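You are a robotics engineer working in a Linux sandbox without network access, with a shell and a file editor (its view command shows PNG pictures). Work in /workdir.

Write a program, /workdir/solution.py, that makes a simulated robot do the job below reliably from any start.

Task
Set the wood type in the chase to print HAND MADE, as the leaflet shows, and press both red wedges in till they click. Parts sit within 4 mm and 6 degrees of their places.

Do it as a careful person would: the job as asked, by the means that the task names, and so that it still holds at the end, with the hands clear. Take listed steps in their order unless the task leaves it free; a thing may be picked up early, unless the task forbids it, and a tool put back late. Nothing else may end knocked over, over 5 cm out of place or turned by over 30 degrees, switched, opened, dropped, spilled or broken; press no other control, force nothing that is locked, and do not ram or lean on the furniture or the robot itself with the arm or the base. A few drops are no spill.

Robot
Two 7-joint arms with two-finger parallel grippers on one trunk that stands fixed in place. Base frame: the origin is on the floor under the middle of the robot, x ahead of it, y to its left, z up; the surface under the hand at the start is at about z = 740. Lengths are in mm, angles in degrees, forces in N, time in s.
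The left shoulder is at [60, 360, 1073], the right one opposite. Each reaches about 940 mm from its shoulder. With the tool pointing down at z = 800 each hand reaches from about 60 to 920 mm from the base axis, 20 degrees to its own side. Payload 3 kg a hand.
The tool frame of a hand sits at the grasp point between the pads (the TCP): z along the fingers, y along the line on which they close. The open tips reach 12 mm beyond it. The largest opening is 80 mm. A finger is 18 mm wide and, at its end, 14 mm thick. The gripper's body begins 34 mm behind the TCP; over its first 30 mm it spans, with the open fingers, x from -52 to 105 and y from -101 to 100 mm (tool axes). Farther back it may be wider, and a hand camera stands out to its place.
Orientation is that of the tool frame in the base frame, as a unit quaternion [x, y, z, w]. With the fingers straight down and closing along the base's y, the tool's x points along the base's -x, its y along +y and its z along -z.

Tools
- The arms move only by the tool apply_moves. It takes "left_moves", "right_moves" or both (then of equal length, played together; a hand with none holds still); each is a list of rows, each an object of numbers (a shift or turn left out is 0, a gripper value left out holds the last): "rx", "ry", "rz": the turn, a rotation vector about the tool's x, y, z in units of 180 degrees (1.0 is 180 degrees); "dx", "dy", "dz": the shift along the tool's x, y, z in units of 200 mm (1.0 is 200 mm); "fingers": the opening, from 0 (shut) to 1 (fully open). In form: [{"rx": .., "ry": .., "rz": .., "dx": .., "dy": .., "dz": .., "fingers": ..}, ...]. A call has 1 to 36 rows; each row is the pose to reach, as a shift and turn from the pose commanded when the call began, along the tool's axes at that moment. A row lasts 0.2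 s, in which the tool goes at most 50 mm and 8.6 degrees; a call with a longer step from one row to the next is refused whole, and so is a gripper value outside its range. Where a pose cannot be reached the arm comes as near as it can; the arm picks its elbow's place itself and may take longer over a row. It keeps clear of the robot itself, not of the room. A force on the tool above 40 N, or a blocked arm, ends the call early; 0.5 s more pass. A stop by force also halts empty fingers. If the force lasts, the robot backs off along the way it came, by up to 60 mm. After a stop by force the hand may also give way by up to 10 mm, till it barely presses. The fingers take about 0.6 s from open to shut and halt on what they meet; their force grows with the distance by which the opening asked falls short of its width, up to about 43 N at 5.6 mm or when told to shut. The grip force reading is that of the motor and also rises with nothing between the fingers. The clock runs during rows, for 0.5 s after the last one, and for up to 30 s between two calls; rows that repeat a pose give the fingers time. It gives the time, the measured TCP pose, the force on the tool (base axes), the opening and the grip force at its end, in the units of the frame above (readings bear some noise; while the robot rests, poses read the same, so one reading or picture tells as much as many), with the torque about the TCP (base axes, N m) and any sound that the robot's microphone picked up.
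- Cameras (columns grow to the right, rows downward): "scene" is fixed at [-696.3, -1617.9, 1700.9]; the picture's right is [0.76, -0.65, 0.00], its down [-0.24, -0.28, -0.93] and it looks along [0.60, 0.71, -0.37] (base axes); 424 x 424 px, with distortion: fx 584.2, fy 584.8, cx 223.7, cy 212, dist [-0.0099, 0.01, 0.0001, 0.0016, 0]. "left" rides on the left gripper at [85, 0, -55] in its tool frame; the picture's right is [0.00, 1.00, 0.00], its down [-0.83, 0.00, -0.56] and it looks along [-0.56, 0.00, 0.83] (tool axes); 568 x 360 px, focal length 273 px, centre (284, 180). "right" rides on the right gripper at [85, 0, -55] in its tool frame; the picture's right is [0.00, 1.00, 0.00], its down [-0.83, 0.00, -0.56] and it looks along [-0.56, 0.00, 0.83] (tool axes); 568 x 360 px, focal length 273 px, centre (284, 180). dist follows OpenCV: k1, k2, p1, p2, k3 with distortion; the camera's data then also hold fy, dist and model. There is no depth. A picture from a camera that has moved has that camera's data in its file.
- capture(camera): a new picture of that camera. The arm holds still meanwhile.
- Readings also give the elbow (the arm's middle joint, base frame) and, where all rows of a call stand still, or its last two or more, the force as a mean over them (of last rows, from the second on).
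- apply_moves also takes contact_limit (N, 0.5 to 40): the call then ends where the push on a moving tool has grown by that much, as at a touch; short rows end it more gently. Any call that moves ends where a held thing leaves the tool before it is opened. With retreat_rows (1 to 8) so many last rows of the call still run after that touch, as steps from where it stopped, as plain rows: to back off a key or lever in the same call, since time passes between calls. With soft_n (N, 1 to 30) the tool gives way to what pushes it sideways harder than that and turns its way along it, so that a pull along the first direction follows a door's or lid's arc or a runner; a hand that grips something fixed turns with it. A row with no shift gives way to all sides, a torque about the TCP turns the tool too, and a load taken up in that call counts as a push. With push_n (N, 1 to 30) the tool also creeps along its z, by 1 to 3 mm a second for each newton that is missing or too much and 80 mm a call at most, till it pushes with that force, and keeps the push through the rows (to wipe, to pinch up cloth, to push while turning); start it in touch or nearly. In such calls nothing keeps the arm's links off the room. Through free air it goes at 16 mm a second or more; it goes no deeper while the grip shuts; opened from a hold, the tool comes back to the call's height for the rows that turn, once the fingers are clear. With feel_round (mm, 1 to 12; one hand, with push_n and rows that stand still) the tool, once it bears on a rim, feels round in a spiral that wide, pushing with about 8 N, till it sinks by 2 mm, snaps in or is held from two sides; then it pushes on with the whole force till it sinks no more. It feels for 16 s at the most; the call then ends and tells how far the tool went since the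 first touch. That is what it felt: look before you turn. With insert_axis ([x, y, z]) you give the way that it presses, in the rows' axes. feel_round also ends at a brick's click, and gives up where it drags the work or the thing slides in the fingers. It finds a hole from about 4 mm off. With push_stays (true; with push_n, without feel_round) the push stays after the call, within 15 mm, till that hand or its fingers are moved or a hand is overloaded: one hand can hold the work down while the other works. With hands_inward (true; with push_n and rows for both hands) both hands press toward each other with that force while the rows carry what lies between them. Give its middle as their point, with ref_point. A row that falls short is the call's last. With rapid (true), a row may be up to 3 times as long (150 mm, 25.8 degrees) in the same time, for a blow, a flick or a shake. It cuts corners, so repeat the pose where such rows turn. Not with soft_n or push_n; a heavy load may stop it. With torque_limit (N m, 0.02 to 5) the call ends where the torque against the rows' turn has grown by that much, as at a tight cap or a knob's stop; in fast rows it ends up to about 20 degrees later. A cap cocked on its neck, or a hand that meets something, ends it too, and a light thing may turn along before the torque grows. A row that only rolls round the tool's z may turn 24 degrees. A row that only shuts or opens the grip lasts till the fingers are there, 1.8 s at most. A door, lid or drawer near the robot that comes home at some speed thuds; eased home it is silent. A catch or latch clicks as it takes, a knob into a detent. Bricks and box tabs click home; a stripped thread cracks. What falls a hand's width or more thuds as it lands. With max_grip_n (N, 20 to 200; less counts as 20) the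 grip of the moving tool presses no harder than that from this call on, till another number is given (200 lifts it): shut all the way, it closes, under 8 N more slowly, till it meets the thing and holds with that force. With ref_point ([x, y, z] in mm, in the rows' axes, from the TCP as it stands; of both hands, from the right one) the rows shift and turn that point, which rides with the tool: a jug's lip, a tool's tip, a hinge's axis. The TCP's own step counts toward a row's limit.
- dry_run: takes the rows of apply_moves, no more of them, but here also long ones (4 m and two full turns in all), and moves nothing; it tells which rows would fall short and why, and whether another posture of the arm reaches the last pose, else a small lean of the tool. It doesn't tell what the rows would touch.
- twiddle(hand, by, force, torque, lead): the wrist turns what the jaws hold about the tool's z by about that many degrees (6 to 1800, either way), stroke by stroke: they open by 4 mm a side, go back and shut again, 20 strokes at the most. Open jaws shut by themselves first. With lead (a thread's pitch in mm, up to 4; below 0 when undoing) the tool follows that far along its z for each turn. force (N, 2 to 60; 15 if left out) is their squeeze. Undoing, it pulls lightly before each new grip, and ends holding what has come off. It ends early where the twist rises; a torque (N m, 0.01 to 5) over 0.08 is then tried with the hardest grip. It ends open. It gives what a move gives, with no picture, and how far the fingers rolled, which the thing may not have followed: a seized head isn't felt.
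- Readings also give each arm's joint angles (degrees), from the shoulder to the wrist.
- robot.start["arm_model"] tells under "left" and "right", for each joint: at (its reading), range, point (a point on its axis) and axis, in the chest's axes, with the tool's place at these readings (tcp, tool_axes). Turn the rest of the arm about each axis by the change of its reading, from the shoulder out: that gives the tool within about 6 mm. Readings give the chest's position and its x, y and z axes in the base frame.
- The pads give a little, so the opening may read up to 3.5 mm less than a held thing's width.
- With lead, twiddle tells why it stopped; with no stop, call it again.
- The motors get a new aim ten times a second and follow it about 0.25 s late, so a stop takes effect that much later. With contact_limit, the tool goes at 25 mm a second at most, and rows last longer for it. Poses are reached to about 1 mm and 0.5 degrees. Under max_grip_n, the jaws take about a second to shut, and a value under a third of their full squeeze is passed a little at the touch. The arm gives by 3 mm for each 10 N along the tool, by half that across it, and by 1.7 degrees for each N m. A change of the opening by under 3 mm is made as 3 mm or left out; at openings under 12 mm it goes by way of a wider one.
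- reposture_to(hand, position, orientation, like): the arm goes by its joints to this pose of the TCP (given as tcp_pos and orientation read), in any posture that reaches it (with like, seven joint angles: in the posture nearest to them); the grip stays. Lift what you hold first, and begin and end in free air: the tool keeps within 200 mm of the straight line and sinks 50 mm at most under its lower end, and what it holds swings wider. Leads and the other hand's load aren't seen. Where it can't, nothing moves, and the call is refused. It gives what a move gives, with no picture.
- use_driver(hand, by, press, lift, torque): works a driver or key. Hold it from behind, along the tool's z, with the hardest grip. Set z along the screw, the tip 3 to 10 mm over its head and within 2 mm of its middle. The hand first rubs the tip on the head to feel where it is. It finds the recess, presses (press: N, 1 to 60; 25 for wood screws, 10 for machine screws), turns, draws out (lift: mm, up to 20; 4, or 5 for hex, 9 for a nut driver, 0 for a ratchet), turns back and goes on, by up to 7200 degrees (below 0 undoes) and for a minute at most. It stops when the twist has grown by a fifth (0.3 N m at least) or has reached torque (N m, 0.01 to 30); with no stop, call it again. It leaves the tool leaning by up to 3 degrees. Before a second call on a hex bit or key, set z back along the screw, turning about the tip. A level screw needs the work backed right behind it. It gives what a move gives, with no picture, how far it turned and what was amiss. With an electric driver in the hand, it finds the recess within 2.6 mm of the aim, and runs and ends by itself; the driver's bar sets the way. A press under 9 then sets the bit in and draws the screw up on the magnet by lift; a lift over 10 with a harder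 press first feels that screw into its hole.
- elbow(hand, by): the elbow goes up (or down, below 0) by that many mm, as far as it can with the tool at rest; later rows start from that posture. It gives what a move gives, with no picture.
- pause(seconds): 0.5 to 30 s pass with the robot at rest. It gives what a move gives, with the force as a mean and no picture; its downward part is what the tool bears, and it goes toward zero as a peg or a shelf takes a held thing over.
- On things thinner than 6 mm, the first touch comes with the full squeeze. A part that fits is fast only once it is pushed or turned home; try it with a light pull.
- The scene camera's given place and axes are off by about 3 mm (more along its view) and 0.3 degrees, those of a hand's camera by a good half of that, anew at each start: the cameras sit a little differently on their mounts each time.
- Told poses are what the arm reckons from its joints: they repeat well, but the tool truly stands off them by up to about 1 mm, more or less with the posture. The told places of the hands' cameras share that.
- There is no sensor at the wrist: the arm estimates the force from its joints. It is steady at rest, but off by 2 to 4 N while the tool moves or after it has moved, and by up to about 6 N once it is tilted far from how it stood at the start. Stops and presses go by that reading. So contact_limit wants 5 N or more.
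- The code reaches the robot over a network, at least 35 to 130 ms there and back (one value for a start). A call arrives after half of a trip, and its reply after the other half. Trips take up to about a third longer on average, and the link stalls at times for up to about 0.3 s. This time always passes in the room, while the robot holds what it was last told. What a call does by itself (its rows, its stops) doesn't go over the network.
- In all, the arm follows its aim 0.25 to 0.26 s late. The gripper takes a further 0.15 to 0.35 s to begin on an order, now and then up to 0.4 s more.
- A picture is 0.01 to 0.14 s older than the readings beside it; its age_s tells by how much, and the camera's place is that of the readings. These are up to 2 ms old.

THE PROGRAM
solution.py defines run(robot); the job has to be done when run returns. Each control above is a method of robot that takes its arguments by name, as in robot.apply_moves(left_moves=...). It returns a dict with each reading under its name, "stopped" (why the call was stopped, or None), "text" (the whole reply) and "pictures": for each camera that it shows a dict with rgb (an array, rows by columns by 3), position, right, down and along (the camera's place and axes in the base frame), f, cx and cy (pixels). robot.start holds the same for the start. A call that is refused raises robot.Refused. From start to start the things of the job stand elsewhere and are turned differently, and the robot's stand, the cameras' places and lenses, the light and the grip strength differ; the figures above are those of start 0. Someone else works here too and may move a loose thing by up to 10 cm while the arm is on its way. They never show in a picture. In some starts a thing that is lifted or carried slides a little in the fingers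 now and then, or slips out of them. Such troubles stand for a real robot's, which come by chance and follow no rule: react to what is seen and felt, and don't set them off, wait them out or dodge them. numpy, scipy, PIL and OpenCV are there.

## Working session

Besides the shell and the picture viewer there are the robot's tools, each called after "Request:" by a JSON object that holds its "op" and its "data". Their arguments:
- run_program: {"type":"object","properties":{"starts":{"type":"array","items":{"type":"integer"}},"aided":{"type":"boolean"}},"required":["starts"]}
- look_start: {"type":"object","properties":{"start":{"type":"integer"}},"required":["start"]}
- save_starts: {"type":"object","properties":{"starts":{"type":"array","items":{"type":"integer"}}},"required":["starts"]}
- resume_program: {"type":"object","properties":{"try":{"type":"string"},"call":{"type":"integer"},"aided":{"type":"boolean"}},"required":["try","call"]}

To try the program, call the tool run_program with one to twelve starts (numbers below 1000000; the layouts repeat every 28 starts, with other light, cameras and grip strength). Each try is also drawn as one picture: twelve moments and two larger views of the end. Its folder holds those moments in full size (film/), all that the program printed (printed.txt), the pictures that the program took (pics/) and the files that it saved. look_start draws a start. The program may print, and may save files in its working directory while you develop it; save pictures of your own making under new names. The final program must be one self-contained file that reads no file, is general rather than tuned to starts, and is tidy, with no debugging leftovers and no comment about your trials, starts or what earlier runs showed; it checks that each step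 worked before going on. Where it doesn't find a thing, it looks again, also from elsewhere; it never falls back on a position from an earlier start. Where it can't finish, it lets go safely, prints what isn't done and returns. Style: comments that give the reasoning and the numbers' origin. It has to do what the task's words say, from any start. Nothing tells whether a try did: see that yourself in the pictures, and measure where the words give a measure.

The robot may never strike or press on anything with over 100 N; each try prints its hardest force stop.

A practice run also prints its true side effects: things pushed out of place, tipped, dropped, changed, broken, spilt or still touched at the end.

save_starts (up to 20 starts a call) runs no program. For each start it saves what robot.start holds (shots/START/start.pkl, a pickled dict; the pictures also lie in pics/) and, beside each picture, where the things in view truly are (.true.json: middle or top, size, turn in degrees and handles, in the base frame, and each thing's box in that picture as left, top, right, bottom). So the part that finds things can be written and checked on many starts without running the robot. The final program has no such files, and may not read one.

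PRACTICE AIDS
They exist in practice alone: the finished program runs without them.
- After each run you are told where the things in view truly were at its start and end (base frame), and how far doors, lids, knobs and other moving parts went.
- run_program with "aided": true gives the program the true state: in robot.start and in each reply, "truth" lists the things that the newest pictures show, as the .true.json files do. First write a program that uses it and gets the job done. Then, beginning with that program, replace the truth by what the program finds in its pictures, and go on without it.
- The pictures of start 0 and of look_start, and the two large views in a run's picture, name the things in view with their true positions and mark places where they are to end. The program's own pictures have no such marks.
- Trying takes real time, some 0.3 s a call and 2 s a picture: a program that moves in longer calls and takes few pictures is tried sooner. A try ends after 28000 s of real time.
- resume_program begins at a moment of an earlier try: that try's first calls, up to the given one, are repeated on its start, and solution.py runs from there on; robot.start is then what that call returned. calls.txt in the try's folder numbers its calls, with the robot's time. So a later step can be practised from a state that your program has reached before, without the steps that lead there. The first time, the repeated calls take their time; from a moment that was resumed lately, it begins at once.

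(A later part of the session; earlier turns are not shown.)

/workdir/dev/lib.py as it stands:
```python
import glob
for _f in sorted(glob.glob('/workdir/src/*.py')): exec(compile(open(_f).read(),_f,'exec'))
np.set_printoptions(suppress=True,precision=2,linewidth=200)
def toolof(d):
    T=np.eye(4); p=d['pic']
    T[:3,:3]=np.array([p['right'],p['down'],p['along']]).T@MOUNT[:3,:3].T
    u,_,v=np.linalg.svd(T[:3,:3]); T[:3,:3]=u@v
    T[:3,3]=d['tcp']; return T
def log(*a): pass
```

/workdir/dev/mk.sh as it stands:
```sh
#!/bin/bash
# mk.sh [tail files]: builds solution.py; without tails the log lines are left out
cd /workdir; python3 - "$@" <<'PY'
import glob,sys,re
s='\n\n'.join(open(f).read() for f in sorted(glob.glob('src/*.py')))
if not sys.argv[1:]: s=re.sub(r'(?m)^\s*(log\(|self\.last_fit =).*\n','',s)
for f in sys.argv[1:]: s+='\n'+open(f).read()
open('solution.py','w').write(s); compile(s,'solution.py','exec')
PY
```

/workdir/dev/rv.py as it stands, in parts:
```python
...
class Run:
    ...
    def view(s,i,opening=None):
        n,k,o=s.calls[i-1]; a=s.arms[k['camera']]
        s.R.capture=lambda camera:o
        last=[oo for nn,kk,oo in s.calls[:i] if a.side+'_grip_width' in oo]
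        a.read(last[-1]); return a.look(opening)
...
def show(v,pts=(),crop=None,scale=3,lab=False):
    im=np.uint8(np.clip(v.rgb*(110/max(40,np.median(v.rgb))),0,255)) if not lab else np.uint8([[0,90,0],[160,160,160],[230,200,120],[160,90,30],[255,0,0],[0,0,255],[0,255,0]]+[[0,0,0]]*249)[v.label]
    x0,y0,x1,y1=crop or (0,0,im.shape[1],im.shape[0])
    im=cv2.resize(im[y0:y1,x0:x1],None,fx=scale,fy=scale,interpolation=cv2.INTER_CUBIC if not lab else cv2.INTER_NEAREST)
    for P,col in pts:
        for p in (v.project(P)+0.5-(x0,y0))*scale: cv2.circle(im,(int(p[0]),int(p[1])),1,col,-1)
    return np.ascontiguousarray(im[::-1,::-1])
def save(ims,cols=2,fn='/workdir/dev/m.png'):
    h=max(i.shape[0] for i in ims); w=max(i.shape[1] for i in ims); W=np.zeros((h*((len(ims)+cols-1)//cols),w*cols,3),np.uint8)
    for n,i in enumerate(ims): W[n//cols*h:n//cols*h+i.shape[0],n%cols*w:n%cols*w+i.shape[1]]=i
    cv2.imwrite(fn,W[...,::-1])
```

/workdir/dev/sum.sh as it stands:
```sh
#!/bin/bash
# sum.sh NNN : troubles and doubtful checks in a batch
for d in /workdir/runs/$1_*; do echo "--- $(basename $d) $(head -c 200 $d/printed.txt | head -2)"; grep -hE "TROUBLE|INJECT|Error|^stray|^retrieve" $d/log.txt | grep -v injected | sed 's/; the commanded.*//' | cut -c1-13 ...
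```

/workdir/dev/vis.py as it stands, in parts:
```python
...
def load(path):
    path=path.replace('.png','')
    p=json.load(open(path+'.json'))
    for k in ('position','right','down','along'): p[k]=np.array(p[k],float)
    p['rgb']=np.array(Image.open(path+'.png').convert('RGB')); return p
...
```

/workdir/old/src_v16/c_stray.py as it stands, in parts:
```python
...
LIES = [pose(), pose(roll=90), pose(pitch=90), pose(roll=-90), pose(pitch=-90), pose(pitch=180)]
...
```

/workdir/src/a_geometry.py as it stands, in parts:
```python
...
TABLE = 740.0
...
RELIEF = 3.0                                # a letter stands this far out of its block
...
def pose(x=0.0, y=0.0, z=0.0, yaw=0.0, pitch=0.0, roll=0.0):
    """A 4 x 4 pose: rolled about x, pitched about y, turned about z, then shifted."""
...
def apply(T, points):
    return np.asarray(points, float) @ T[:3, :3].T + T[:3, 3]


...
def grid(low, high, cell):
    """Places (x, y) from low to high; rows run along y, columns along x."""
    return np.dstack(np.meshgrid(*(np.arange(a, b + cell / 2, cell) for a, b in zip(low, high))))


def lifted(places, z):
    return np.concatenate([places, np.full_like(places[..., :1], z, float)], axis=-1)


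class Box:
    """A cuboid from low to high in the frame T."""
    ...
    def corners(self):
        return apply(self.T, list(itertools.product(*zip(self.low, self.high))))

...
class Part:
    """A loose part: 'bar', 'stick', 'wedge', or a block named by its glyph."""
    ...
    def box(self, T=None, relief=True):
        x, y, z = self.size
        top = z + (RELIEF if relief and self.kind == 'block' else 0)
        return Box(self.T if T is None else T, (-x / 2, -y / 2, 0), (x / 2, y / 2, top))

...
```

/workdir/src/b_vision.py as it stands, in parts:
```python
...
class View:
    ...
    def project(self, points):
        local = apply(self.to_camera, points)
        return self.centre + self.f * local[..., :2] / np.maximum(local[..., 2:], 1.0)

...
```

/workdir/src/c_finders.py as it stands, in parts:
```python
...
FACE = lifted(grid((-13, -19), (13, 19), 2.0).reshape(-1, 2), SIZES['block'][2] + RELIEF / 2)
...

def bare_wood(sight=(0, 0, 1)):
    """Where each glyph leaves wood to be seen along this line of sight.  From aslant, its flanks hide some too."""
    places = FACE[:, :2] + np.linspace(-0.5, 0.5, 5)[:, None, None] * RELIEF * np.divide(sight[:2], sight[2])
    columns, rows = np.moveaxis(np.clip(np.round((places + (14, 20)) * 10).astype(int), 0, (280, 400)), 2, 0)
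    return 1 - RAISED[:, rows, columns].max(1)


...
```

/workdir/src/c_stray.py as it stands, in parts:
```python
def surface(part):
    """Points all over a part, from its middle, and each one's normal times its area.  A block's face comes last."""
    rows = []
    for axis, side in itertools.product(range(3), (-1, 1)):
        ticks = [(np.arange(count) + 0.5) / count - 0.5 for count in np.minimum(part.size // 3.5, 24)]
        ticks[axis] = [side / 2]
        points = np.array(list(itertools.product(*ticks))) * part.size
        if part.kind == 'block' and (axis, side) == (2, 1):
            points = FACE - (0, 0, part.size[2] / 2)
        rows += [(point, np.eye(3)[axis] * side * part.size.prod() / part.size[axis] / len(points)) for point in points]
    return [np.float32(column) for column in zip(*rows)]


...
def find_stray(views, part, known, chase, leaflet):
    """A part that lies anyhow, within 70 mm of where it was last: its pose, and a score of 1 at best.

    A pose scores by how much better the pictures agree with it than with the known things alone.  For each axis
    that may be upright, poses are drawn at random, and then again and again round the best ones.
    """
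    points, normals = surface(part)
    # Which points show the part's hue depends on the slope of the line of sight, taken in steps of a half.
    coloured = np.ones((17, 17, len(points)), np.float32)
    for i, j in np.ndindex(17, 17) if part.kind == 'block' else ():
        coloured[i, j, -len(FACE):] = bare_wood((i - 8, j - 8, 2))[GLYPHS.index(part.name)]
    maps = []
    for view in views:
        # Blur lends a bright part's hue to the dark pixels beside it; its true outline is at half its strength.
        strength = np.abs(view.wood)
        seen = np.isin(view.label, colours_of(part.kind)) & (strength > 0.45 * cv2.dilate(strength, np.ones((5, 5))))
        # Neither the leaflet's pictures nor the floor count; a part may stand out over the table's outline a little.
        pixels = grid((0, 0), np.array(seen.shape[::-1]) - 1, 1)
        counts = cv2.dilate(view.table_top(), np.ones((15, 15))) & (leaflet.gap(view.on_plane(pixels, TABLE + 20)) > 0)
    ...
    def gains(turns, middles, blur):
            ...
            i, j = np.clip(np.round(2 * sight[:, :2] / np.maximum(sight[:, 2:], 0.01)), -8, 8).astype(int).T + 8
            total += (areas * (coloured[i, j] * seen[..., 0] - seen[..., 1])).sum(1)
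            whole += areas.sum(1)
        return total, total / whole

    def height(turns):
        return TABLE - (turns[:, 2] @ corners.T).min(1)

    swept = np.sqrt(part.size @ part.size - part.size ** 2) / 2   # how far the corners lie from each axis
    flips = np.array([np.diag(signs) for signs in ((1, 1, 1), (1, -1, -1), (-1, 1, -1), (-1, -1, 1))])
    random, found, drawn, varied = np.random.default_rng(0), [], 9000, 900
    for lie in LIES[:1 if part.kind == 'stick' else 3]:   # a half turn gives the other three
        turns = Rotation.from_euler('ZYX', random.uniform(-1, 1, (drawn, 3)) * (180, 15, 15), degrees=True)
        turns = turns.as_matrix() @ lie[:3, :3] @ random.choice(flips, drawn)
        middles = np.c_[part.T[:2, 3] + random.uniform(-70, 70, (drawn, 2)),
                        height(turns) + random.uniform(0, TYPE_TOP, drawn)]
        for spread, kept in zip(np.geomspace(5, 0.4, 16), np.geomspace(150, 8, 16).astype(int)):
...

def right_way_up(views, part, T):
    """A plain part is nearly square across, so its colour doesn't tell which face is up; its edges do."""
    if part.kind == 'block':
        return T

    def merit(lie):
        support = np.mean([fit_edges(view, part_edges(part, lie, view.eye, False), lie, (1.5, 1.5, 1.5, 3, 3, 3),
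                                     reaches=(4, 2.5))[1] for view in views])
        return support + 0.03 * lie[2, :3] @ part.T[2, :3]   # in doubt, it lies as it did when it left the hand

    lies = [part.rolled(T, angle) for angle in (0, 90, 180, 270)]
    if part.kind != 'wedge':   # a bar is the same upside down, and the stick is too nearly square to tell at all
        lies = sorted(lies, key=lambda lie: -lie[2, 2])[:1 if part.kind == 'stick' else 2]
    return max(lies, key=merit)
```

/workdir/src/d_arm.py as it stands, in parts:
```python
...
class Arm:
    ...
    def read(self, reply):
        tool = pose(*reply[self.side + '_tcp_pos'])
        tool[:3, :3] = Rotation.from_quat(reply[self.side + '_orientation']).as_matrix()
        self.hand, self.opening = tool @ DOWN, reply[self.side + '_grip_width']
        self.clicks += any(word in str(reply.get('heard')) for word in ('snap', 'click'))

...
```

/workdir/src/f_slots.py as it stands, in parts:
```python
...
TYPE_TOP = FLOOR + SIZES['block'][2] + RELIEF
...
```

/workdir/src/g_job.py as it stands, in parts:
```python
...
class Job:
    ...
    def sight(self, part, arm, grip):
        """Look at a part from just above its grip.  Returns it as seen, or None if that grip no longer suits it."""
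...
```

```bash
cd /workdir && cp -r src old/src_v17 && python3 - <<'E'
import re
p='src/c_stray.py'; s=open(p).read()
a=s.index("    swept = np.sqrt"); b=s.index("def right_way_up")
new='''    def climb(turns, middles, spreads, varied):
        """The best pose near these, with its gain and its share of the greatest gain."""
        for spread, kept in zip(spreads, np.geomspace(varied / 6, 8, len(spreads)).astype(int)):
            best = np.resize(np.argsort(-gains(turns, middles, 0.7 + 0.4 * spread)[0])[:kept], varied)
            steps = spread * random.normal(size=(varied, 6)) * (np.arange(varied) >= kept)[:, None]
            turns = turns[best] @ Rotation.from_rotvec(steps[:, 3:] * 55 / swept, degrees=True).as_matrix()
            middles = middles[best] + steps[:, :3]
            middles[:, 2] = np.maximum(middles[:, 2], height(turns))
        return max(zip(*gains(turns, middles, 0.7), turns, middles), key=lambda fit: fit[0])

    swept = np.sqrt(part.size @ part.size - part.size ** 2) / 2   # how far the corners lie from each axis
    flips = np.array([np.diag(signs) for signs in ((1, 1, 1), (1, -1, -1), (-1, 1, -1), (-1, -1, 1))])
    random, found, drawn = np.random.default_rng(0), [], 9000
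    for lie in LIES[:1 if part.kind == 'stick' else 3]:   # a half turn gives the other three
        turns = Rotation.from_euler('ZYX', random.uniform(-1, 1, (drawn, 3)) * (180, 15, 15), degrees=True)
        turns = turns.as_matrix() @ lie[:3, :3] @ random.choice(flips, drawn)
        middles = np.c_[part.T[:2, 3] + random.uniform(-70, 70, (drawn, 2)),
                        height(turns) + random.uniform(0, TYPE_TOP, drawn)]
        found.append(climb(turns, middles, np.geomspace(5, 0.4, 16), 900))
        if part.kind == 'block':   # the letter may be on the opposite face, or the other way round
            turn, middle = found[-1][2:]
            found += [climb(turn[None] @ flip, middle[None], np.geomspace(2.5, 0.4, 10), 300) for flip in flips[1:]]
    T = pose()
    _, share, T[:3, :3], T[:3, 3] = max(found, key=lambda fit: fit[0])
    return right_way_up(views, part, T @ pose(z=-part.size[2] / 2)), float(share)


'''
open(p,'w').write(s[:a]+new+s[b:])
E
dev/mk.sh dev/rec.py; cd dev; cat rv.py | head -40; (time python3 st2.py 0 > /tmp/a0.txt 2>&1) 2>/tmp/t0.txt & cd /workdir/dev; python3 st2.py 1 > /tmp/a1.txt 2>&1; wait; cat /tmp/a0.txt /tmp/a1.txt /tmp/t0.txt
```

```text
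from lib import *
import pickle, itertools
NAME=lambda n: 'leaf' if n.startswith('leaf') else n.split()[1].upper() if n.startswith('letter') else {'locking wedge':'wedge','side stick':'stick','spacing bar':'bar','iron chase':'chase'}[n]
class Run:
    def __init__(s,run,cal=None):
        s.start,s.calls=pickle.load(open(f'/workdir/runs/{run}/rec.pkl','rb'))[:2]
        class R: start=s.start
        s.R=R; s.arms={h:Arm(R,h) for h in ('left','right')}
        for h,a in s.arms.items():
            if cal: c=Run(cal).arms[h]; a.mount,a.cast,a.told_off=c.mount,c.cast,c.told_off; continue
            ps=[o['pictures'][h] for n,k,o in s.calls if n=='capture' and k['camera']==h][:4]
            a.calibrate(ps)
    def pics(s): return [i+1 for i,(n,k,o) in enumerate(s.calls) if n=='capture']
    def view(s,i,opening=None):
        n,k,o=s.calls[i-1]; a=s.arms[k['camera']]
        s.R.capture=lambda camera:o
        last=[oo for nn,kk,oo in s.calls[:i] if a.side+'_grip_width' in oo]
        a.read(last[-1]); return a.look(opening)
    def truth(s,i):
        return [(NAME(t['name']),np.array(t['centre'],float),t['yaw'],t) for t in s.calls[i-1][2].get('truth') or []]
def show(v,pts=(),crop=None,scale=3,lab=False):
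    im=np.uint8(np.clip(v.rgb*(110/max(40,np.median(v.rgb))),0,255)) if not lab else np.uint8([[0,90,0],[160,160,160],[230,200,120],[160,90,30],[255,0,0],[0,0,255],[0,255,0]]+[[0,0,0]]*249)[v.label]
    x0,y0,x1,y1=crop or (0,0,im.shape[1],im.shape[0])
    im=cv2.resize(im[y0:y1,x0:x1],None,fx=scale,fy=scale,interpolation=cv2.INTER_CUBIC if not lab else cv2.INTER_NEAREST)
    for P,col in pts:
        for p in (v.project(P)+0.5-(x0,y0))*scale: cv2.circle(im,(int(p[0]),int(p[1])),1,col,-1)
    return np.ascontiguousarray(im[::-1,::-1])
def save(ims,cols=2,fn='/workdir/dev/m.png'):
    h=max(i.shape[0] for i in ims); w=max(i.shape[1] for i in ims); W=np.zeros((h*((len(ims)+cols-1)//cols),w*cols,3),np.uint8)
    for n,i in enumerate(ims): W[n//cols*h:n//cols*h+i.shape[0],n%cols*w:n%cols*w+i.shape[1]]=i
    cv2.imwrite(fn,W[...,::-1])
017_start19 5 D 0.58 [ -45.9 -110.6   -1.9] tilt 175/0
019_start25 5 D 0.82 [ 2.3 -0.5 -0.1] tilt 104/90
37 cases
017_start10 4 M 0.60 [ 1.5 -0.4 -1.3] tilt 72/60
019_start25 6 D 0.81 [ 5.9 -0.2  1.1] tilt 86/90
019_start25 12 D 0.81 [ 4.2 -3.1  1. ] tilt 88/90
36 cases

real	8m17.666s
user	7m50.314s
sys	0m23.586s
```

```bash
cd /workdir/dev && cat > x15.py <<'E'
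from rv import *
D=pickle.load(open('/tmp/st2_019_start25.pkl','rb'))
ims=[]
for i in (6,12):
    run,name,P,views,K,chase,t=D[i]
    p=Part(name,pose(*P[:2]+(25,-20),TABLE)); T,s=find_stray(views,p,[Part(*k) for k in K],chase,Box(pose(2000),(0,0,0),(1,1,1)))
    print(i,t[1],t[2],{k:v for k,v in t[3].items() if k not in('box','centre')},apply(T,(0,0,11.5)),T[:3,:3].round(2), [v.eye.round() for v in views])
    for lab in (0,1):
      for v in views:
        c=v.project(P).astype(int); ims.append(show(v,[(p.box(T,relief=False).corners(),(255,255,255)),(apply(T,lifted(grid((-9,-15),(9,15),6.0).reshape(-1,2),23)),(255,0,0))],(c[0]-36,c[1]-36,c[0]+36,c[1]+36),3.5,lab))
save(ims,4)
E
python3 x15.py
```

```text
6 [460. 180. 754.] 2.0 {'name': 'letter d block', 'size': [28.0, 40.0, 23.0], 'yaw': 2.0, 'tilt': 90, 'foot_top_z': [740.0, 768.0]} [465.93 179.77 755.09] [[ 0.07 -0.04  1.  ]
 [-0.    1.    0.04]
 [-1.   -0.    0.07]] [array([341., 156., 970.]), array([423., 120., 970.]), array([480., 247., 970.]), array([398., 284., 970.])]
12 [462. 208. 754.] -40.0 {'name': 'letter d block', 'size': [28.0, 40.0, 23.0], 'yaw': -40.0, 'tilt': 90, 'foot_top_z': [740.0, 768.0]} [466.16 204.95 754.96] [[ 0.05  0.64  0.77]
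 [-0.    0.77 -0.64]
 [-1.    0.03  0.04]] [array([343., 180., 971.]), array([426., 148., 970.]), array([476., 279., 970.]), array([391., 311., 970.])]
```

View /workdir/dev/m.png

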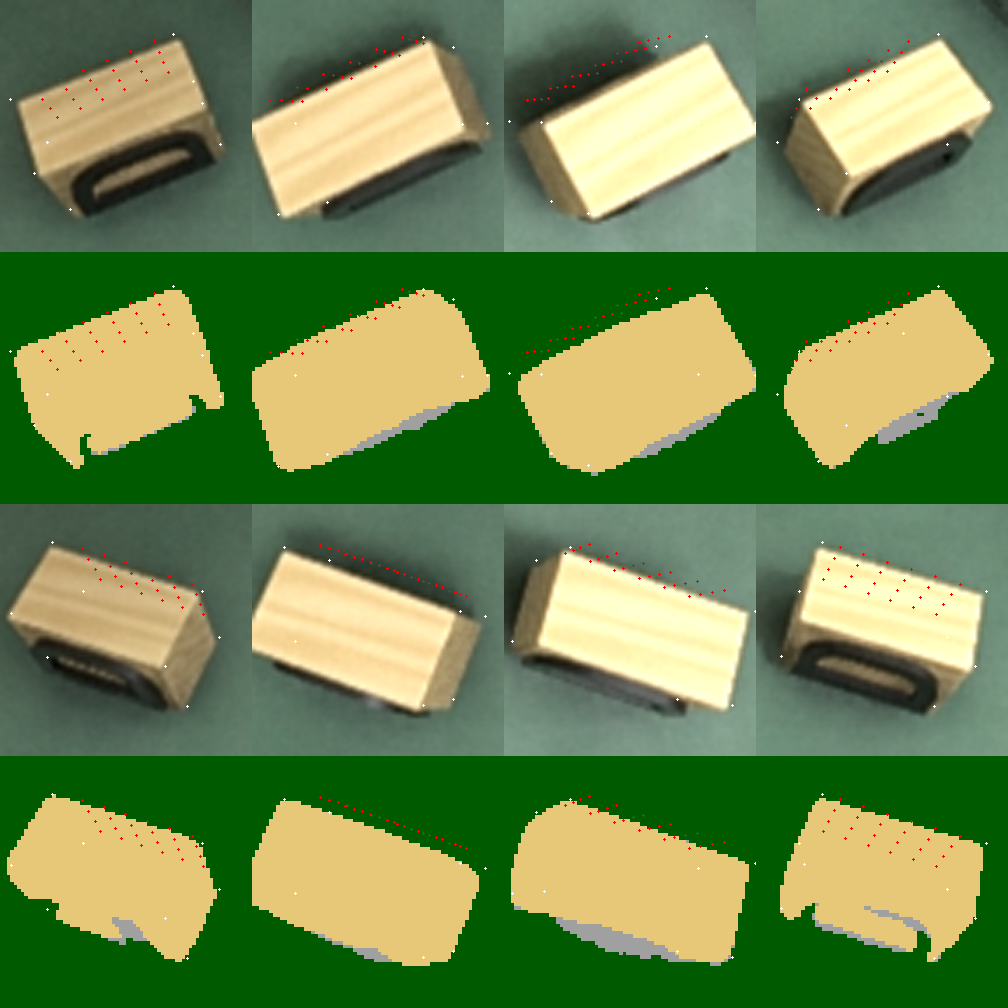

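```bash
cd /workdir && python3 - <<'E'
p='src/c_finders.py'; s=open(p).read()
s=s.replace('''def bare_wood(sight=(0, 0, 1)):
    """Where each glyph leaves wood to be seen along this line of sight.  From aslant, its flanks hide some too."""
    places = FACE[:, :2] + np.linspace(-0.5, 0.5, 5)[:, None, None] * RELIEF * np.divide(sight[:2], sight[2])
''','''def bare_wood(sight=(0, 0, 1), level=RELIEF / 2):
    """Where each glyph leaves wood to be seen along this line of sight.  From aslant, its flanks hide some too.

    The lines pass through the face's places at this level over the wood.
    """
    places = FACE[:, :2] + (np.linspace(0, RELIEF, 5) - level)[:, None, None] * np.divide(sight[:2], sight[2])
''')
open(p,'w').write(s)
p='src/c_stray.py'; s=open(p).read()
s=s.replace("points = FACE - (0, 0, part.size[2] / 2)","points = lifted(FACE[:, :2], part.size[2] / 2)")
s=s.replace("bare_wood((i - 8, j - 8, 2))","bare_wood((i - 8, j - 8, 2), 0)")
open(p,'w').write(s)
E
dev/mk.sh dev/rec.py; cd dev; python3 x15.py | grep -E '^\d*|tilt' | cut -c1-200
```

```text
6 [460. 180. 754.] 2.0 {'name': 'letter d block', 'size': [28.0, 40.0, 23.0], 'yaw': 2.0, 'tilt': 90, 'foot_top_z': [740.0, 768.0]} [460.54 179.3  755.88] [[ 0.02  0.04 -1.  ]
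 [-0.   -1.   -0.04]
 [-1.    0.   -0.02]] [array([341., 156., 970.]), array([423., 120., 970.]), array([480., 247., 970.]), array([398., 284., 970.])]
12 [462. 208. 754.] -40.0 {'name': 'letter d block', 'size': [28.0, 40.0, 23.0], 'yaw': -40.0, 'tilt': 90, 'foot_top_z': [740.0, 768.0]} [462.66 208.05 755.51] [[ 0.04 -0.65 -0.76]
 [ 0.   -0.76  0.65]
 [-1.   -0.03 -0.03]] [array([343., 180., 971.]), array([426., 148., 970.]), array([476., 279., 970.]), array([391., 311., 970.])]grep: warning: stray \ before d
```

```bash
cd /workdir && dev/mk.sh dev/rec.py dev/t3.py; cd dev; head -12 lib.py; (nohup python3 st2.py 0 > /tmp/a0.txt 2>&1; python3 st2.py 1 > /tmp/a1.txt 2>&1) > /dev/null 2>&1 &
```

```text
import glob
for _f in sorted(glob.glob('/workdir/src/*.py')): exec(compile(open(_f).read(),_f,'exec'))
np.set_printoptions(suppress=True,precision=2,linewidth=200)
def toolof(d):
    T=np.eye(4); p=d['pic']
    T[:3,:3]=np.array([p['right'],p['down'],p['along']]).T@MOUNT[:3,:3].T
    u,_,v=np.linalg.svd(T[:3,:3]); T[:3,:3]=u@v
    T[:3,3]=d['tcp']; return T
def log(*a): pass
```

Request:
{"op": "run_program", "data": {"starts": [25,12,21,23], "aided": true}}

```text
start 25: the program ran to its end; ended at 761 s after 377 calls; force stops 0; side effects: none; picture: runs/020_start25/film.png
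truly, at the start (base frame, mm): iron chase middle [469.0, 26.0, 747.0], turned -81.0 degrees; letter h block middle [539.0, 287.0, 752.0], turned -102.0 degrees; letter a block middle [741.0, -234.0, 752.0], turned 97.0 degrees; letter n block middle [881.0, 112.0, 752.0], turned 89.0 degrees; letter d block middle [641.0, -117.0, 752.0], turned 95.0 degrees; leaf block middle [640.0, 193.0, 752.0], turned -108.0 degrees; leaf block middle [762.0, 31.0, 752.0], turned -171.0 degrees; letter m block middle [613.0, -177.0, 752.0], turned -5.0 degrees; letter a block middle [750.0, -70.0, 752.0], turned -88.0 degrees; letter d block middle [532.0, -220.0, 752.0], turned 171.0 degrees; letter e block middle [652.0, 135.0, 752.0], turned 97.0 degrees; spacing bar middle [702.0, 135.0, 749.0], turned 93.0 degrees; spacing bar middle [762.0, 143.0, 749.0], turned -85.0 degrees; side stick middle [655.0, -469.0, 749.0], turned 127.0 degrees; locking wedge middle [568.0, -145.0, 750.0], turned -103.0 degrees; locking wedge middle [477.0, -211.0, 750.0], turned -81.0 degrees
truly, at the end (base frame, mm): iron chase middle [469.0, 26.0, 747.0], turned -81.0 degrees; letter h block middle [519.0, -15.0, 757.0], turned -81.0 degrees; letter a block middle [741.0, -234.0, 752.0], turned 97.0 degrees; letter n block middle [881.0, 112.0, 752.0], turned 89.0 degrees; letter d block middle [641.0, -117.0, 752.0], turned 95.0 degrees; leaf block middle [640.0, 193.0, 752.0], turned -108.0 degrees; leaf block middle [762.0, 31.0, 752.0], turned -171.0 degrees; letter m block middle [613.0, -177.0, 752.0], turned -5.0 degrees; letter a block middle [515.0, 13.0, 757.0], turned -81.0 degrees; letter d block middle [532.0, -220.0, 752.0], turned 171.0 degrees; letter e block middle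 [652.0, 135.0, 752.0], turned 97.0 degrees; spacing bar middle [702.0, 135.0, 749.0], turned 93.0 degrees; spacing bar middle [762.0, 143.0, 749.0], turned -85.0 degrees; side stick middle [481.0, -44.0, 754.0], turned -171.0 degrees; locking wedge middle [568.0, -145.0, 750.0], turned -103.0 degrees; locking wedge middle [477.0, -211.0, 750.0], turned -81.0 degrees
Not done: N, D, leaf, bar, leaf, M, A, D, E, bar, wedge, wedge (N: it is no longer where it was).

start 12: the program ran to its end; ended at 1248 s after 718 calls; force stops 0; side effects: none; picture: runs/020_start12/film.png
truly, at the start (base frame, mm): iron chase middle [550.0, -68.0, 747.0], turned 65.0 degrees; letter h block middle [607.0, 169.0, 752.0], turned 47.0 degrees; letter a block middle [482.0, -296.0, 752.0], turned 174.0 degrees; letter n block middle [682.0, 169.0, 752.0], turned 173.0 degrees; letter d block middle [665.0, -327.0, 752.0], turned 177.0 degrees; leaf block middle [744.0, 168.0, 752.0], turned -21.0 degrees; leaf block middle [598.0, -259.0, 752.0], turned 178.0 degrees; letter m block middle [706.0, -151.0, 752.0], turned -122.0 degrees; letter a block middle [917.0, 185.0, 752.0], turned 85.0 degrees; letter d block middle [768.0, -378.0, 752.0], turned -153.0 degrees; letter e block middle [525.0, 147.0, 752.0], turned 76.0 degrees; spacing bar middle [776.0, 25.0, 749.0], turned 51.0 degrees; spacing bar middle [813.0, 277.0, 749.0], turned 167.0 degrees; side stick middle [630.0, -429.0, 749.0], turned -172.0 degrees; locking wedge middle [849.0, -317.0, 750.0], turned 8.0 degrees; locking wedge middle [777.0, -132.0, 750.0], turned 2.0 degrees
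truly, at the end (base frame, mm): iron chase middle [550.0, -68.0, 747.0], turned 65.0 degrees; letter h block middle [528.0, -5.0, 757.0], turned 65.0 degrees; letter a block middle [516.0, -31.0, 757.0], turned 65.0 degrees; letter n block middle [504.0, -56.0, 757.0], turned 65.0 degrees; letter d block middle [492.0, -81.0, 757.0], turned 65.0 degrees; leaf block middle [580.0, -30.0, 757.0], turned 65.0 degrees; leaf block middle [480.0, -107.0, 757.0], turned 65.0 degrees; letter m block middle [568.0, -55.0, 757.0], turned 65.0 degrees; letter a block middle [555.0, -80.0, 757.0], turned 65.0 degrees; letter d block middle [543.0, -105.0, 757.0], turned 65.0 degrees; letter e block middle [531.0, -131.0, 757.0], turned 65.0 degrees; spacing bar middle [530.0, -68.0, 754.0], turned 65.0 degrees; spacing bar middle [581.0, -93.0, 754.0], turned 65.0 degrees; side stick middle [580.0, -4.0, 754.0], turned -25.0 degrees; locking wedge middle [614.0, -64.0, 756.0], turned 65.0 degrees; locking wedge middle [580.0, -136.0, 756.0], turned 65.0 degrees
Both wedges have clicked. All is in place.

start 21: the program ran to its end; ended at 1339 s after 734 calls; force stops 0; side effects: none; picture: runs/020_start21/film.png
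truly, at the start (base frame, mm): iron chase middle [594.0, 37.0, 747.0], turned -89.0 degrees; letter h block middle [418.0, 296.0, 752.0], turned 129.0 degrees; letter a block middle [662.0, -105.0, 752.0], turned 164.0 degrees; letter n block middle [618.0, 314.0, 752.0], turned -71.0 degrees; letter d block middle [468.0, -378.0, 752.0], turned -62.0 degrees; leaf block middle [776.0, 367.0, 752.0], turned -51.0 degrees; leaf block middle [770.0, -21.0, 752.0], turned -50.0 degrees; letter m block middle [853.0, -305.0, 752.0], turned 69.0 degrees; letter a block middle [429.0, 371.0, 752.0], turned 56.0 degrees; letter d block middle [576.0, -358.0, 752.0], turned 150.0 degrees; letter e block middle [466.0, -15.0, 752.0], turned 32.0 degrees; spacing bar middle [679.0, 274.0, 749.0], turned -95.0 degrees; spacing bar middle [778.0, 148.0, 749.0], turned 80.0 degrees; side stick middle [751.0, -270.0, 749.0], turned -92.0 degrees; locking wedge middle [733.0, 37.0, 750.0], turned -61.0 degrees; locking wedge middle [586.0, -112.0, 750.0], turned 154.0 degrees
truly, at the end (base frame, mm): iron chase middle [594.0, 37.0, 747.0], turned -89.0 degrees; letter h block middle [641.0, -9.0, 757.0], turned 91.0 degrees; letter a block middle [640.0, 19.0, 757.0], turned -89.0 degrees; letter n block middle [640.0, 47.0, 757.0], turned -89.0 degrees; letter d block middle [583.0, 74.0, 757.0], turned -89.0 degrees; leaf block middle [639.0, 103.0, 757.0], turned -89.0 degrees; leaf block middle [585.0, -10.0, 757.0], turned -89.0 degrees; letter m block middle [584.0, 18.0, 757.0], turned -89.0 degrees; letter a block middle [584.0, 46.0, 757.0], turned -89.0 degrees; letter d block middle [639.0, 75.0, 757.0], turned -89.0 degrees; letter e block middle [583.0, 102.0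, 757.0], turned -89.0 degrees; spacing bar middle [612.0, 46.0, 754.0], turned -89.0 degrees; spacing bar middle [555.0, 45.0, 754.0], turned 90.0 degrees; side stick middle [595.0, -34.0, 754.0], turned 1.0 degrees; locking wedge middle [536.0, 85.0, 756.0], turned -89.0 degrees; locking wedge middle [538.0, 5.0, 756.0], turned 91.0 degrees
Both wedges have clicked. All is in place.

start 23: the program ran to its end; ended at 953 s after 571 calls; force stops 0; side effects: none; picture: runs/020_start23/film.png
truly, at the start (base frame, mm): iron chase middle [687.0, -27.0, 747.0], turned 89.0 degrees; letter h block middle [660.0, 172.0, 752.0], turned -60.0 degrees; letter a block middle [709.0, -204.0, 752.0], turned 115.0 degrees; letter n block middle [540.0, -6.0, 752.0], turned 47.0 degrees; letter d block middle [495.0, -183.0, 752.0], turned 9.0 degrees; leaf block middle [658.0, 229.0, 752.0], turned 89.0 degrees; leaf block middle [567.0, 162.0, 752.0], turned -154.0 degrees; letter m block middle [848.0, 68.0, 752.0], turned 37.0 degrees; letter a block middle [452.0, 276.0, 752.0], turned -38.0 degrees; letter d block middle [830.0, -268.0, 752.0], turned -149.0 degrees; letter e block middle [789.0, 125.0, 752.0], turned -169.0 degrees; spacing bar middle [887.0, 416.0, 749.0], turned -18.0 degrees; spacing bar middle [700.0, 354.0, 749.0], turned -112.0 degrees; side stick middle [837.0, -84.0, 749.0], turned 54.0 degrees; locking wedge middle [745.0, -293.0, 750.0], turned 161.0 degrees; locking wedge middle [553.0, -113.0, 750.0], turned 4.0 degrees
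truly, at the end (base frame, mm): iron chase middle [687.0, -27.0, 747.0], turned 89.0 degrees; letter h block middle [642.0, 20.0, 757.0], turned -91.0 degrees; letter a block middle [641.0, -8.0, 757.0], turned 89.0 degrees; letter n block middle [641.0, -36.0, 757.0], turned 89.0 degrees; letter d block middle [641.0, -64.0, 757.0], turned 89.0 degrees; leaf block middle [698.0, 19.0, 757.0], turned 89.0 degrees; leaf block middle [640.0, -92.0, 757.0], turned 89.0 degrees; letter m block middle [698.0, -9.0, 757.0], turned 89.0 degrees; letter a block middle [697.0, -37.0, 757.0], turned 89.0 degrees; letter d block middle [697.0, -65.0, 757.0], turned 89.0 degrees; letter e block middle [697.0, -93.0, 757.0], turned 89.0 degrees; spacing bar middle [725.0, -37.0, 754.0], turned 89.0 degrees; spacing bar middle [669.0, -36.0, 754.0], turned -91.0 degrees; side stick middle [687.0, 44.0, 754.0], turned 180.0 degrees; locking wedge middle [744.0, 3.0, 756.0], turned -91.0 degrees; locking wedge middle [743.0, -77.0, 756.0], turned 89.0 degrees
Both wedges have clicked. All is in place.
```

```bash
cd /workdir && dev/sum.sh 020 30 | cut -c1-140; grep -nE "^==|TROUBLE|^seek" runs/020_start25/log.txt | head -20; n=$(grep -n "^== N" runs/020_start25/log.txt | head -1 | cut -d: -f1); sed -n "$n,+12p" runs/020_start25/log.txt | cut -c1-200
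```

```text
--- 020_start12 Both wedges have clicked. All is in place.
TROUBLE stick the fingers closed to 0.0 mm
INJECT A 0 0
stray A 0.62 [523.56 -70.01 756.05] [0.01 0.07 1.  ]
retrieve A left cost 6 [ 0.07 -0.01  1.  ] [430.   0. 740.] [0. 0. 1.]
INJECT bar 0 0
stray bar 0.91 [560.11  42.9  767.19] [0.22 0.26 0.94]
retrieve bar left cost 0 [0.22 0.26 0.94] [610.  60. 740.] [0. 0. 1.]
INJECT leaf 0 0
stray leaf 0.88 [544.21  68.42 755.4 ] [ 1.    0.02 -0.01]
retrieve leaf left cost 30 [0.36 0.02 0.93] [583.93  90.1  744.79] [0.34 0.   0.94]
stray leaf 0.66 [586.84  90.72 750.82] [-0.02 -0.02  1.  ]
INJECT A 0 30
stray A 0.38 [566.13 -32.6  770.94] [0.59 0.05 0.8 ]
retrieve A left cost 37 [0.44 0.05 0.89] [610.  60. 740.] [0. 0. 1.]
INJECT wedge 40 30
stray wedge 0.92 [ 644.77 -126.46  751.27] [ 0.13 -0.99 -0.04]
retrieve wedge left cost 17 [-0.04 -0.13  0.99] [ 680.37 -118.37  749.  ] [ 0. -1.  0.]
stray wedge 0.93 [ 670.46 -121.39  751.23] [-0.02 -1.   -0.07]
retrieve wedge right cost 0 [-0.02 -0.07  1.  ] [ 680.38 -118.42  749.  ] [ 0. -1.  0.]
stray wedge 0.94 [ 669.61 -119.62  750.89] [-0.01 -1.   -0.09]
retrieve wedge right cost 0 [-0.01 -0.09  1.  ] [ 680.41 -118.61  749.  ] [ 0. -1.  0.]
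stray wedge 0.93 [ 670.07 -120.03  751.08] [ 0.05  0.99 -0.1 ]
retrieve wedge left cost 0 [ 0.1  -0.05  0.99] [ 680.43 -118.82  749.  ] [0. 1. 0.]
stray wedge 0.93 [ 668.77 -119.97  751.05] [-0.03 -1.   -0.07]
retrieve wedge right cost 0 [-0.03 -0.07  1.  ] [ 680.43 -118.83  749.  ] [ 0. -1.  0.]
stray wedge 0.92 [ 669.88 -120.37  751.01] [-0.01 -1.   -0.04]
retrieve wedge left cost 69 [-0.67  0.01  0.74] [ 699.64 -116.43  743.08] [ 0.   -0.34  0.94]
stray wedge 0.85 [ 700.28 -117.73  753.  ] [ 0.02 -0.05  1.  ]
--- 020_start21 Both wedges have clicked. All is in place.
TROUBLE A the fingers closed to 0.0 mm
INJECT A 0 0
stray A 0.63 [529.67  30.65 765.77] [-0.01  0.02  1.  ]
retrieve A right cost 6 [-0.01  0.02  1.  ] [460.  60. 740.] [0. 0. 1.]
stray A 0.65 [461.93  60.89 750.3 ] [-0.  0.  1.]
INJECT leaf -30 0
stray leaf 0.96 [558.74  12.87 760.39] [ 0.33 -0.11 -0.94]
retrieve leaf left cost 30 [ 0.19 -0.11  0.98] [449.62  56.05 759.48] [ 0.97  0.   -0.26]
stray leaf 0.93 [452.68  56.81 754.8 ] [ 1.   -0.   -0.08]
retrieve leaf right cost 20 [ 0.41 -0.    0.91] [456.52  61.83 744.79] [0.34 0.   0.94]
stray leaf 0.67 [462.24  59.83 750.54] [ 0.04 -0.    1.  ]
TROUBLE M the chase is not where it was
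INJECT A 0 0
stray A 0.98 [ 629.35 -118.03  752.41] [ 0.02 -0.11 -0.99]
retrieve A right cost 30 [ 0.48 -0.11  0.87] [ 674.2  -130.28  759.48] [ 0.97  0.   -0.26]
stray A 0.89 [ 674.76 -128.37  755.15] [-1.    0.03 -0.06]
retrieve A right cost 46 [-0.68  0.03  0.73] [ 671.76 -124.53  745.92] [-0.42  0.    0.91]
stray A 0.65 [ 668.59 -117.26  750.3 ] [0.   0.01 1.  ]
INJECT bar 0 30
stray bar 0.98 [532.93 156.16 762.59] [0.17 0.06 0.98]
retrieve bar left cost 0 [0.17 0.06 0.98] [550. 180. 740.] [0. 0. 1.]
INJECT wedge 0 30
stray wedge 0.40 [527.73  81.27 777.93] [-0.01  0.13  0.99]
retrieve wedge left cost 6 [-0.01  0.13  0.99] [460.  60. 740.] [0. 0. 1.]
--- 020_start23 Both wedges have clicked. All is in place.
TROUBLE stick stopped in row 2 (right hand): the held thing left the tool
stray stick 0.89 [830.68 -80.75 750.78] [0.   0.08 1.  ]
TROUBLE H the fingers closed to 0.0 mm
INJECT leaf 40 0
stray leaf -0.02 [645.49  -9.3  759.48] [-0.3   0.04  0.95]
TROUBLE leaf it is not to be seen
INJECT M -30 0
stray M 0.52 [ 583.89 -103.    758.23] [ 0.34 -0.15  0.93]
retrieve M left cost 6 [ 0.34 -0.15  0.93] [550. -30. 740.] [0. 0. 1.]
INJECT A 0 0
stray A 0.64 [567.3  -14.17 751.56] [-0.01  0.02  1.  ]
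INJECT bar 0 0
stray bar 0.60 [626.61 -82.84 776.12] [ 0.13 -0.14  0.98]
retrieve bar left cost 8 [ 0.13 -0.14  0.98] [ 640. -180.  740.] [0. 0. 1.]
INJECT wedge 0 30
stray wedge 0.62 [546.11  84.42 750.35] [-0.07 -1.   -0.03]
retrieve wedge left cost 37 [ 0.37 -0.07  0.93] [547.79  57.17 743.08] [ 0.   -0.34  0.94]
stray wedge 0.84 [548.73  56.69 752.7 ] [0.03 0.02 1.  ]
--- 020_start25 Not done: N, D, leaf, bar, leaf, M, A, D, E, bar, wedge, wedge (N: it is no longer where it was).
TROUBLE N it is no longer where it was
stray N 0.00 [931.69  30.83 782.4 ] [-0.15 -0.12  0.98]
TROUBLE N it is not to be seen
TROUBLE N it is no longer where it was
stray N 0.00 [889.47  43.89 781.3 ] [ 0.41 -0.61  0.68]
TROUBLE N it is not to be seen
TROUBLE N it is no longer where it was
stray N 0.00 [896.27  36.86 772.69] [-0.29 -0.33 -0.9 ]
TROUBLE N it is not to be seen
TROUBLE N it is no longer where it was
stray N 0.00 [897.95  26.27 768.86] [ 0.08 -0.16  0.98]
TROUBLE N it is not to be seen
TROUBLE N it is no longer where it was
24:== stick right [ 655.8  -469.87] cost 18 None
45:== H left [540.67 287.45] cost 15 None
66:== A right [751.43 -70.61] cost 15 None
88:== N left [882.01 111.54] cost 89 [700.  -0.]
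94:TROUBLE N it is no longer where it was
105:seek [('N', [882.0, 111.0])]
106:== N left [881.86 111.24] cost 104 [700.   0.]
111:TROUBLE N it is no longer where it was
122:seek [('N', [882.0, 111.0])]
123:== N left [882.08 110.93] cost 104 [700.  -0.]
128:TROUBLE N it is no longer where it was
161:seek []
163:TROUBLE N it is not to be seen
185:== N left [882.13 110.97] cost 104 [700.   0.]
191:TROUBLE N it is no longer where it was
202:seek [('N', [882.0, 111.0])]
203:== N left [882.09 110.96] cost 104 [700.   0.]
208:TROUBLE N it is no longer where it was
242:seek []
244:TROUBLE N it is not to be seen
== N left [882.01 111.54] cost 89 [700.  -0.]
   #75 t118 r n2 [462.8, -31.2, 849.4] F [0.6, 0.0, 1.5] w 45.1 j [19, 18, 20, 134, -12, 30, -52]  
   #76 t120 r swing [339.6, -440.2, 1100.2] j [-15, -50, -1, 157, 0, 73, -16] 
   #77 t124 l swing [558.0, 209.8, 850.0] j [3, 18, 13, 133, -8, 30, -167] 
   #78 t127 l n9 [876.5, 114.2, 821.3] F [-0.6, 1.2, -1.2] w 20.3 j [15, 66, 0, 71, -15, -2, -156]  
   #79 pic [469.0, 26.0] -81.0 h 48,43,17 y0; a 20,43,17 y0; stick 71,1,14 y-90
TROUBLE N it is no longer where it was
   #80 t129 l n8 [558.1, 210.4, 850.1] F [1.2, -0.8, -0.4] w 20.3 j [2, 18, 14, 134, -8, 30, -166]  
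   #81 t134 l swing [542.0, 166.4, 928.9] j [24, 7, -2, 133, 0, 40, 5] 
   #82 t136 l n8 [796.7, 63.6, 928.4] F [-2.9, 1.8, -0.4] w 79.8 j [23, 50, -1, 66, 0, 55, 5]  
   #83 pic [469.0, 26.0] -81.0 h 48,43,17 y0; a 20,43,17 y0; stick 71,1,14 y-90
   #84 t137 l n2 [805.1, 61.7, 926.0] F [-2.2, 0.7, -0.9] w 79.8 j [23, 54, -1, 59, 1, 60, 5]  
   #85 pic [469.0, 26.0] -81.0 h 48,43,17 y0; a 20,43,17 y0; stick 71,1,14 y-90
```

```bash
cd /workdir/dev && cat > x16.py <<'E'
from rv import *
r=Run('020_start25')
ims=[show(r.view(i),scale=1.2) for i in (79,83)]
save(ims,1)
E
python3 x16.py; grep -n "^== N" /workdir/runs/019_start25/log.txt; n=$(grep -n "^== N" /workdir/runs/019_start25/log.txt | head -1 | cut -d: -f1); sed -n "$n,+12p" /workdir/runs/019_start25/log.txt | cut -c1-200; cat /tmp/a0.txt /tmp/a1.txt
```

```text
85:== N left [881.76 111.48] cost 89 [700.  -0.]
91:== N left [881.76 111.48] cost 89 [700.  -0.]
103:== N left [700.12  -0.32] cost 15 None
176:== N left [461.66 180.67] cost 15 None
== N left [881.76 111.48] cost 89 [700.  -0.]
   #72 t120 r n2 [463.5, -31.8, 849.4] F [1.0, 1.6, 0.1] w 45.1 j [19, 18, 19, 133, -12, 30, -51]  
   #73 t122 r swing [340.2, -440.2, 1100.5] j [-15, -50, -1, 157, -1, 73, -15] 
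   #74 t127 l swing [558.1, 209.2, 849.7] j [3, 18, 13, 133, -8, 30, -166] 
   #75 t129 l n9 [866.4, 115.1, 822.8] F [0.7, 0.6, -1.4] w 80.1 j [15, 63, 0, 75, -16, -1, -155] stopped in row 9 (left hand): the force on the tool passed its limit at 40 N (the readings {'stops so 
TROUBLE N stopped in row 9 (left hand): the force on the tool passed its limit at 40 N (the readings are from after the stop); the commanded pose is now the measured one
== N left [881.76 111.48] cost 89 [700.  -0.]
   #76 t131 l n2 [875.8, 114.6, 822.0] F [-1.6, 1.3, 1.5] w 80.1 j [16, 65, -1, 72, -16, -3, -154]  {'stops so far': '1, the hardest at 40 N'}
   #77 pic [469.0, 26.0] -81.0 h 47,44,17 y0; a 20,43,17 y0; stick 71,1,14 y-90
   #78 t133 l n5 [874.9, 114.1, 786.4] F [0.0, 2.0, -0.6] w 34.6 j [16, 70, -1, 67, -16, -4, -153]  {'stops so far': '1, the hardest at 40 N'}
   #79 t135 l n4 [874.9, 113.8, 766.8] F [-0.3, 2.0, 0.3] w 34.6 j [16, 74, -2, 64, -16, -4, -153]  {'stops so far': '1, the hardest at 40 N'}
   #80 t136 l n3 [874.9, 113.7, 767.7] F [0.0, 1.5, 1.9] w 27.6 j [16, 74, -2, 64, -16, -4, -152]  {'stops so far': '1, the hardest at 40 N'}
   #81 t137 l n2 [875.1, 115.1, 802.4] F [-0.8, 1.0, -1.4] w 27.6 j [15, 68, -1, 69, -17, -3, -152]  {'stops so far': '1, the hardest at 40 N'}
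019_start25 5 D 0.82 [ 2.3 -0.5 -0.3] tilt 103/90
37 cases
36 cases
```

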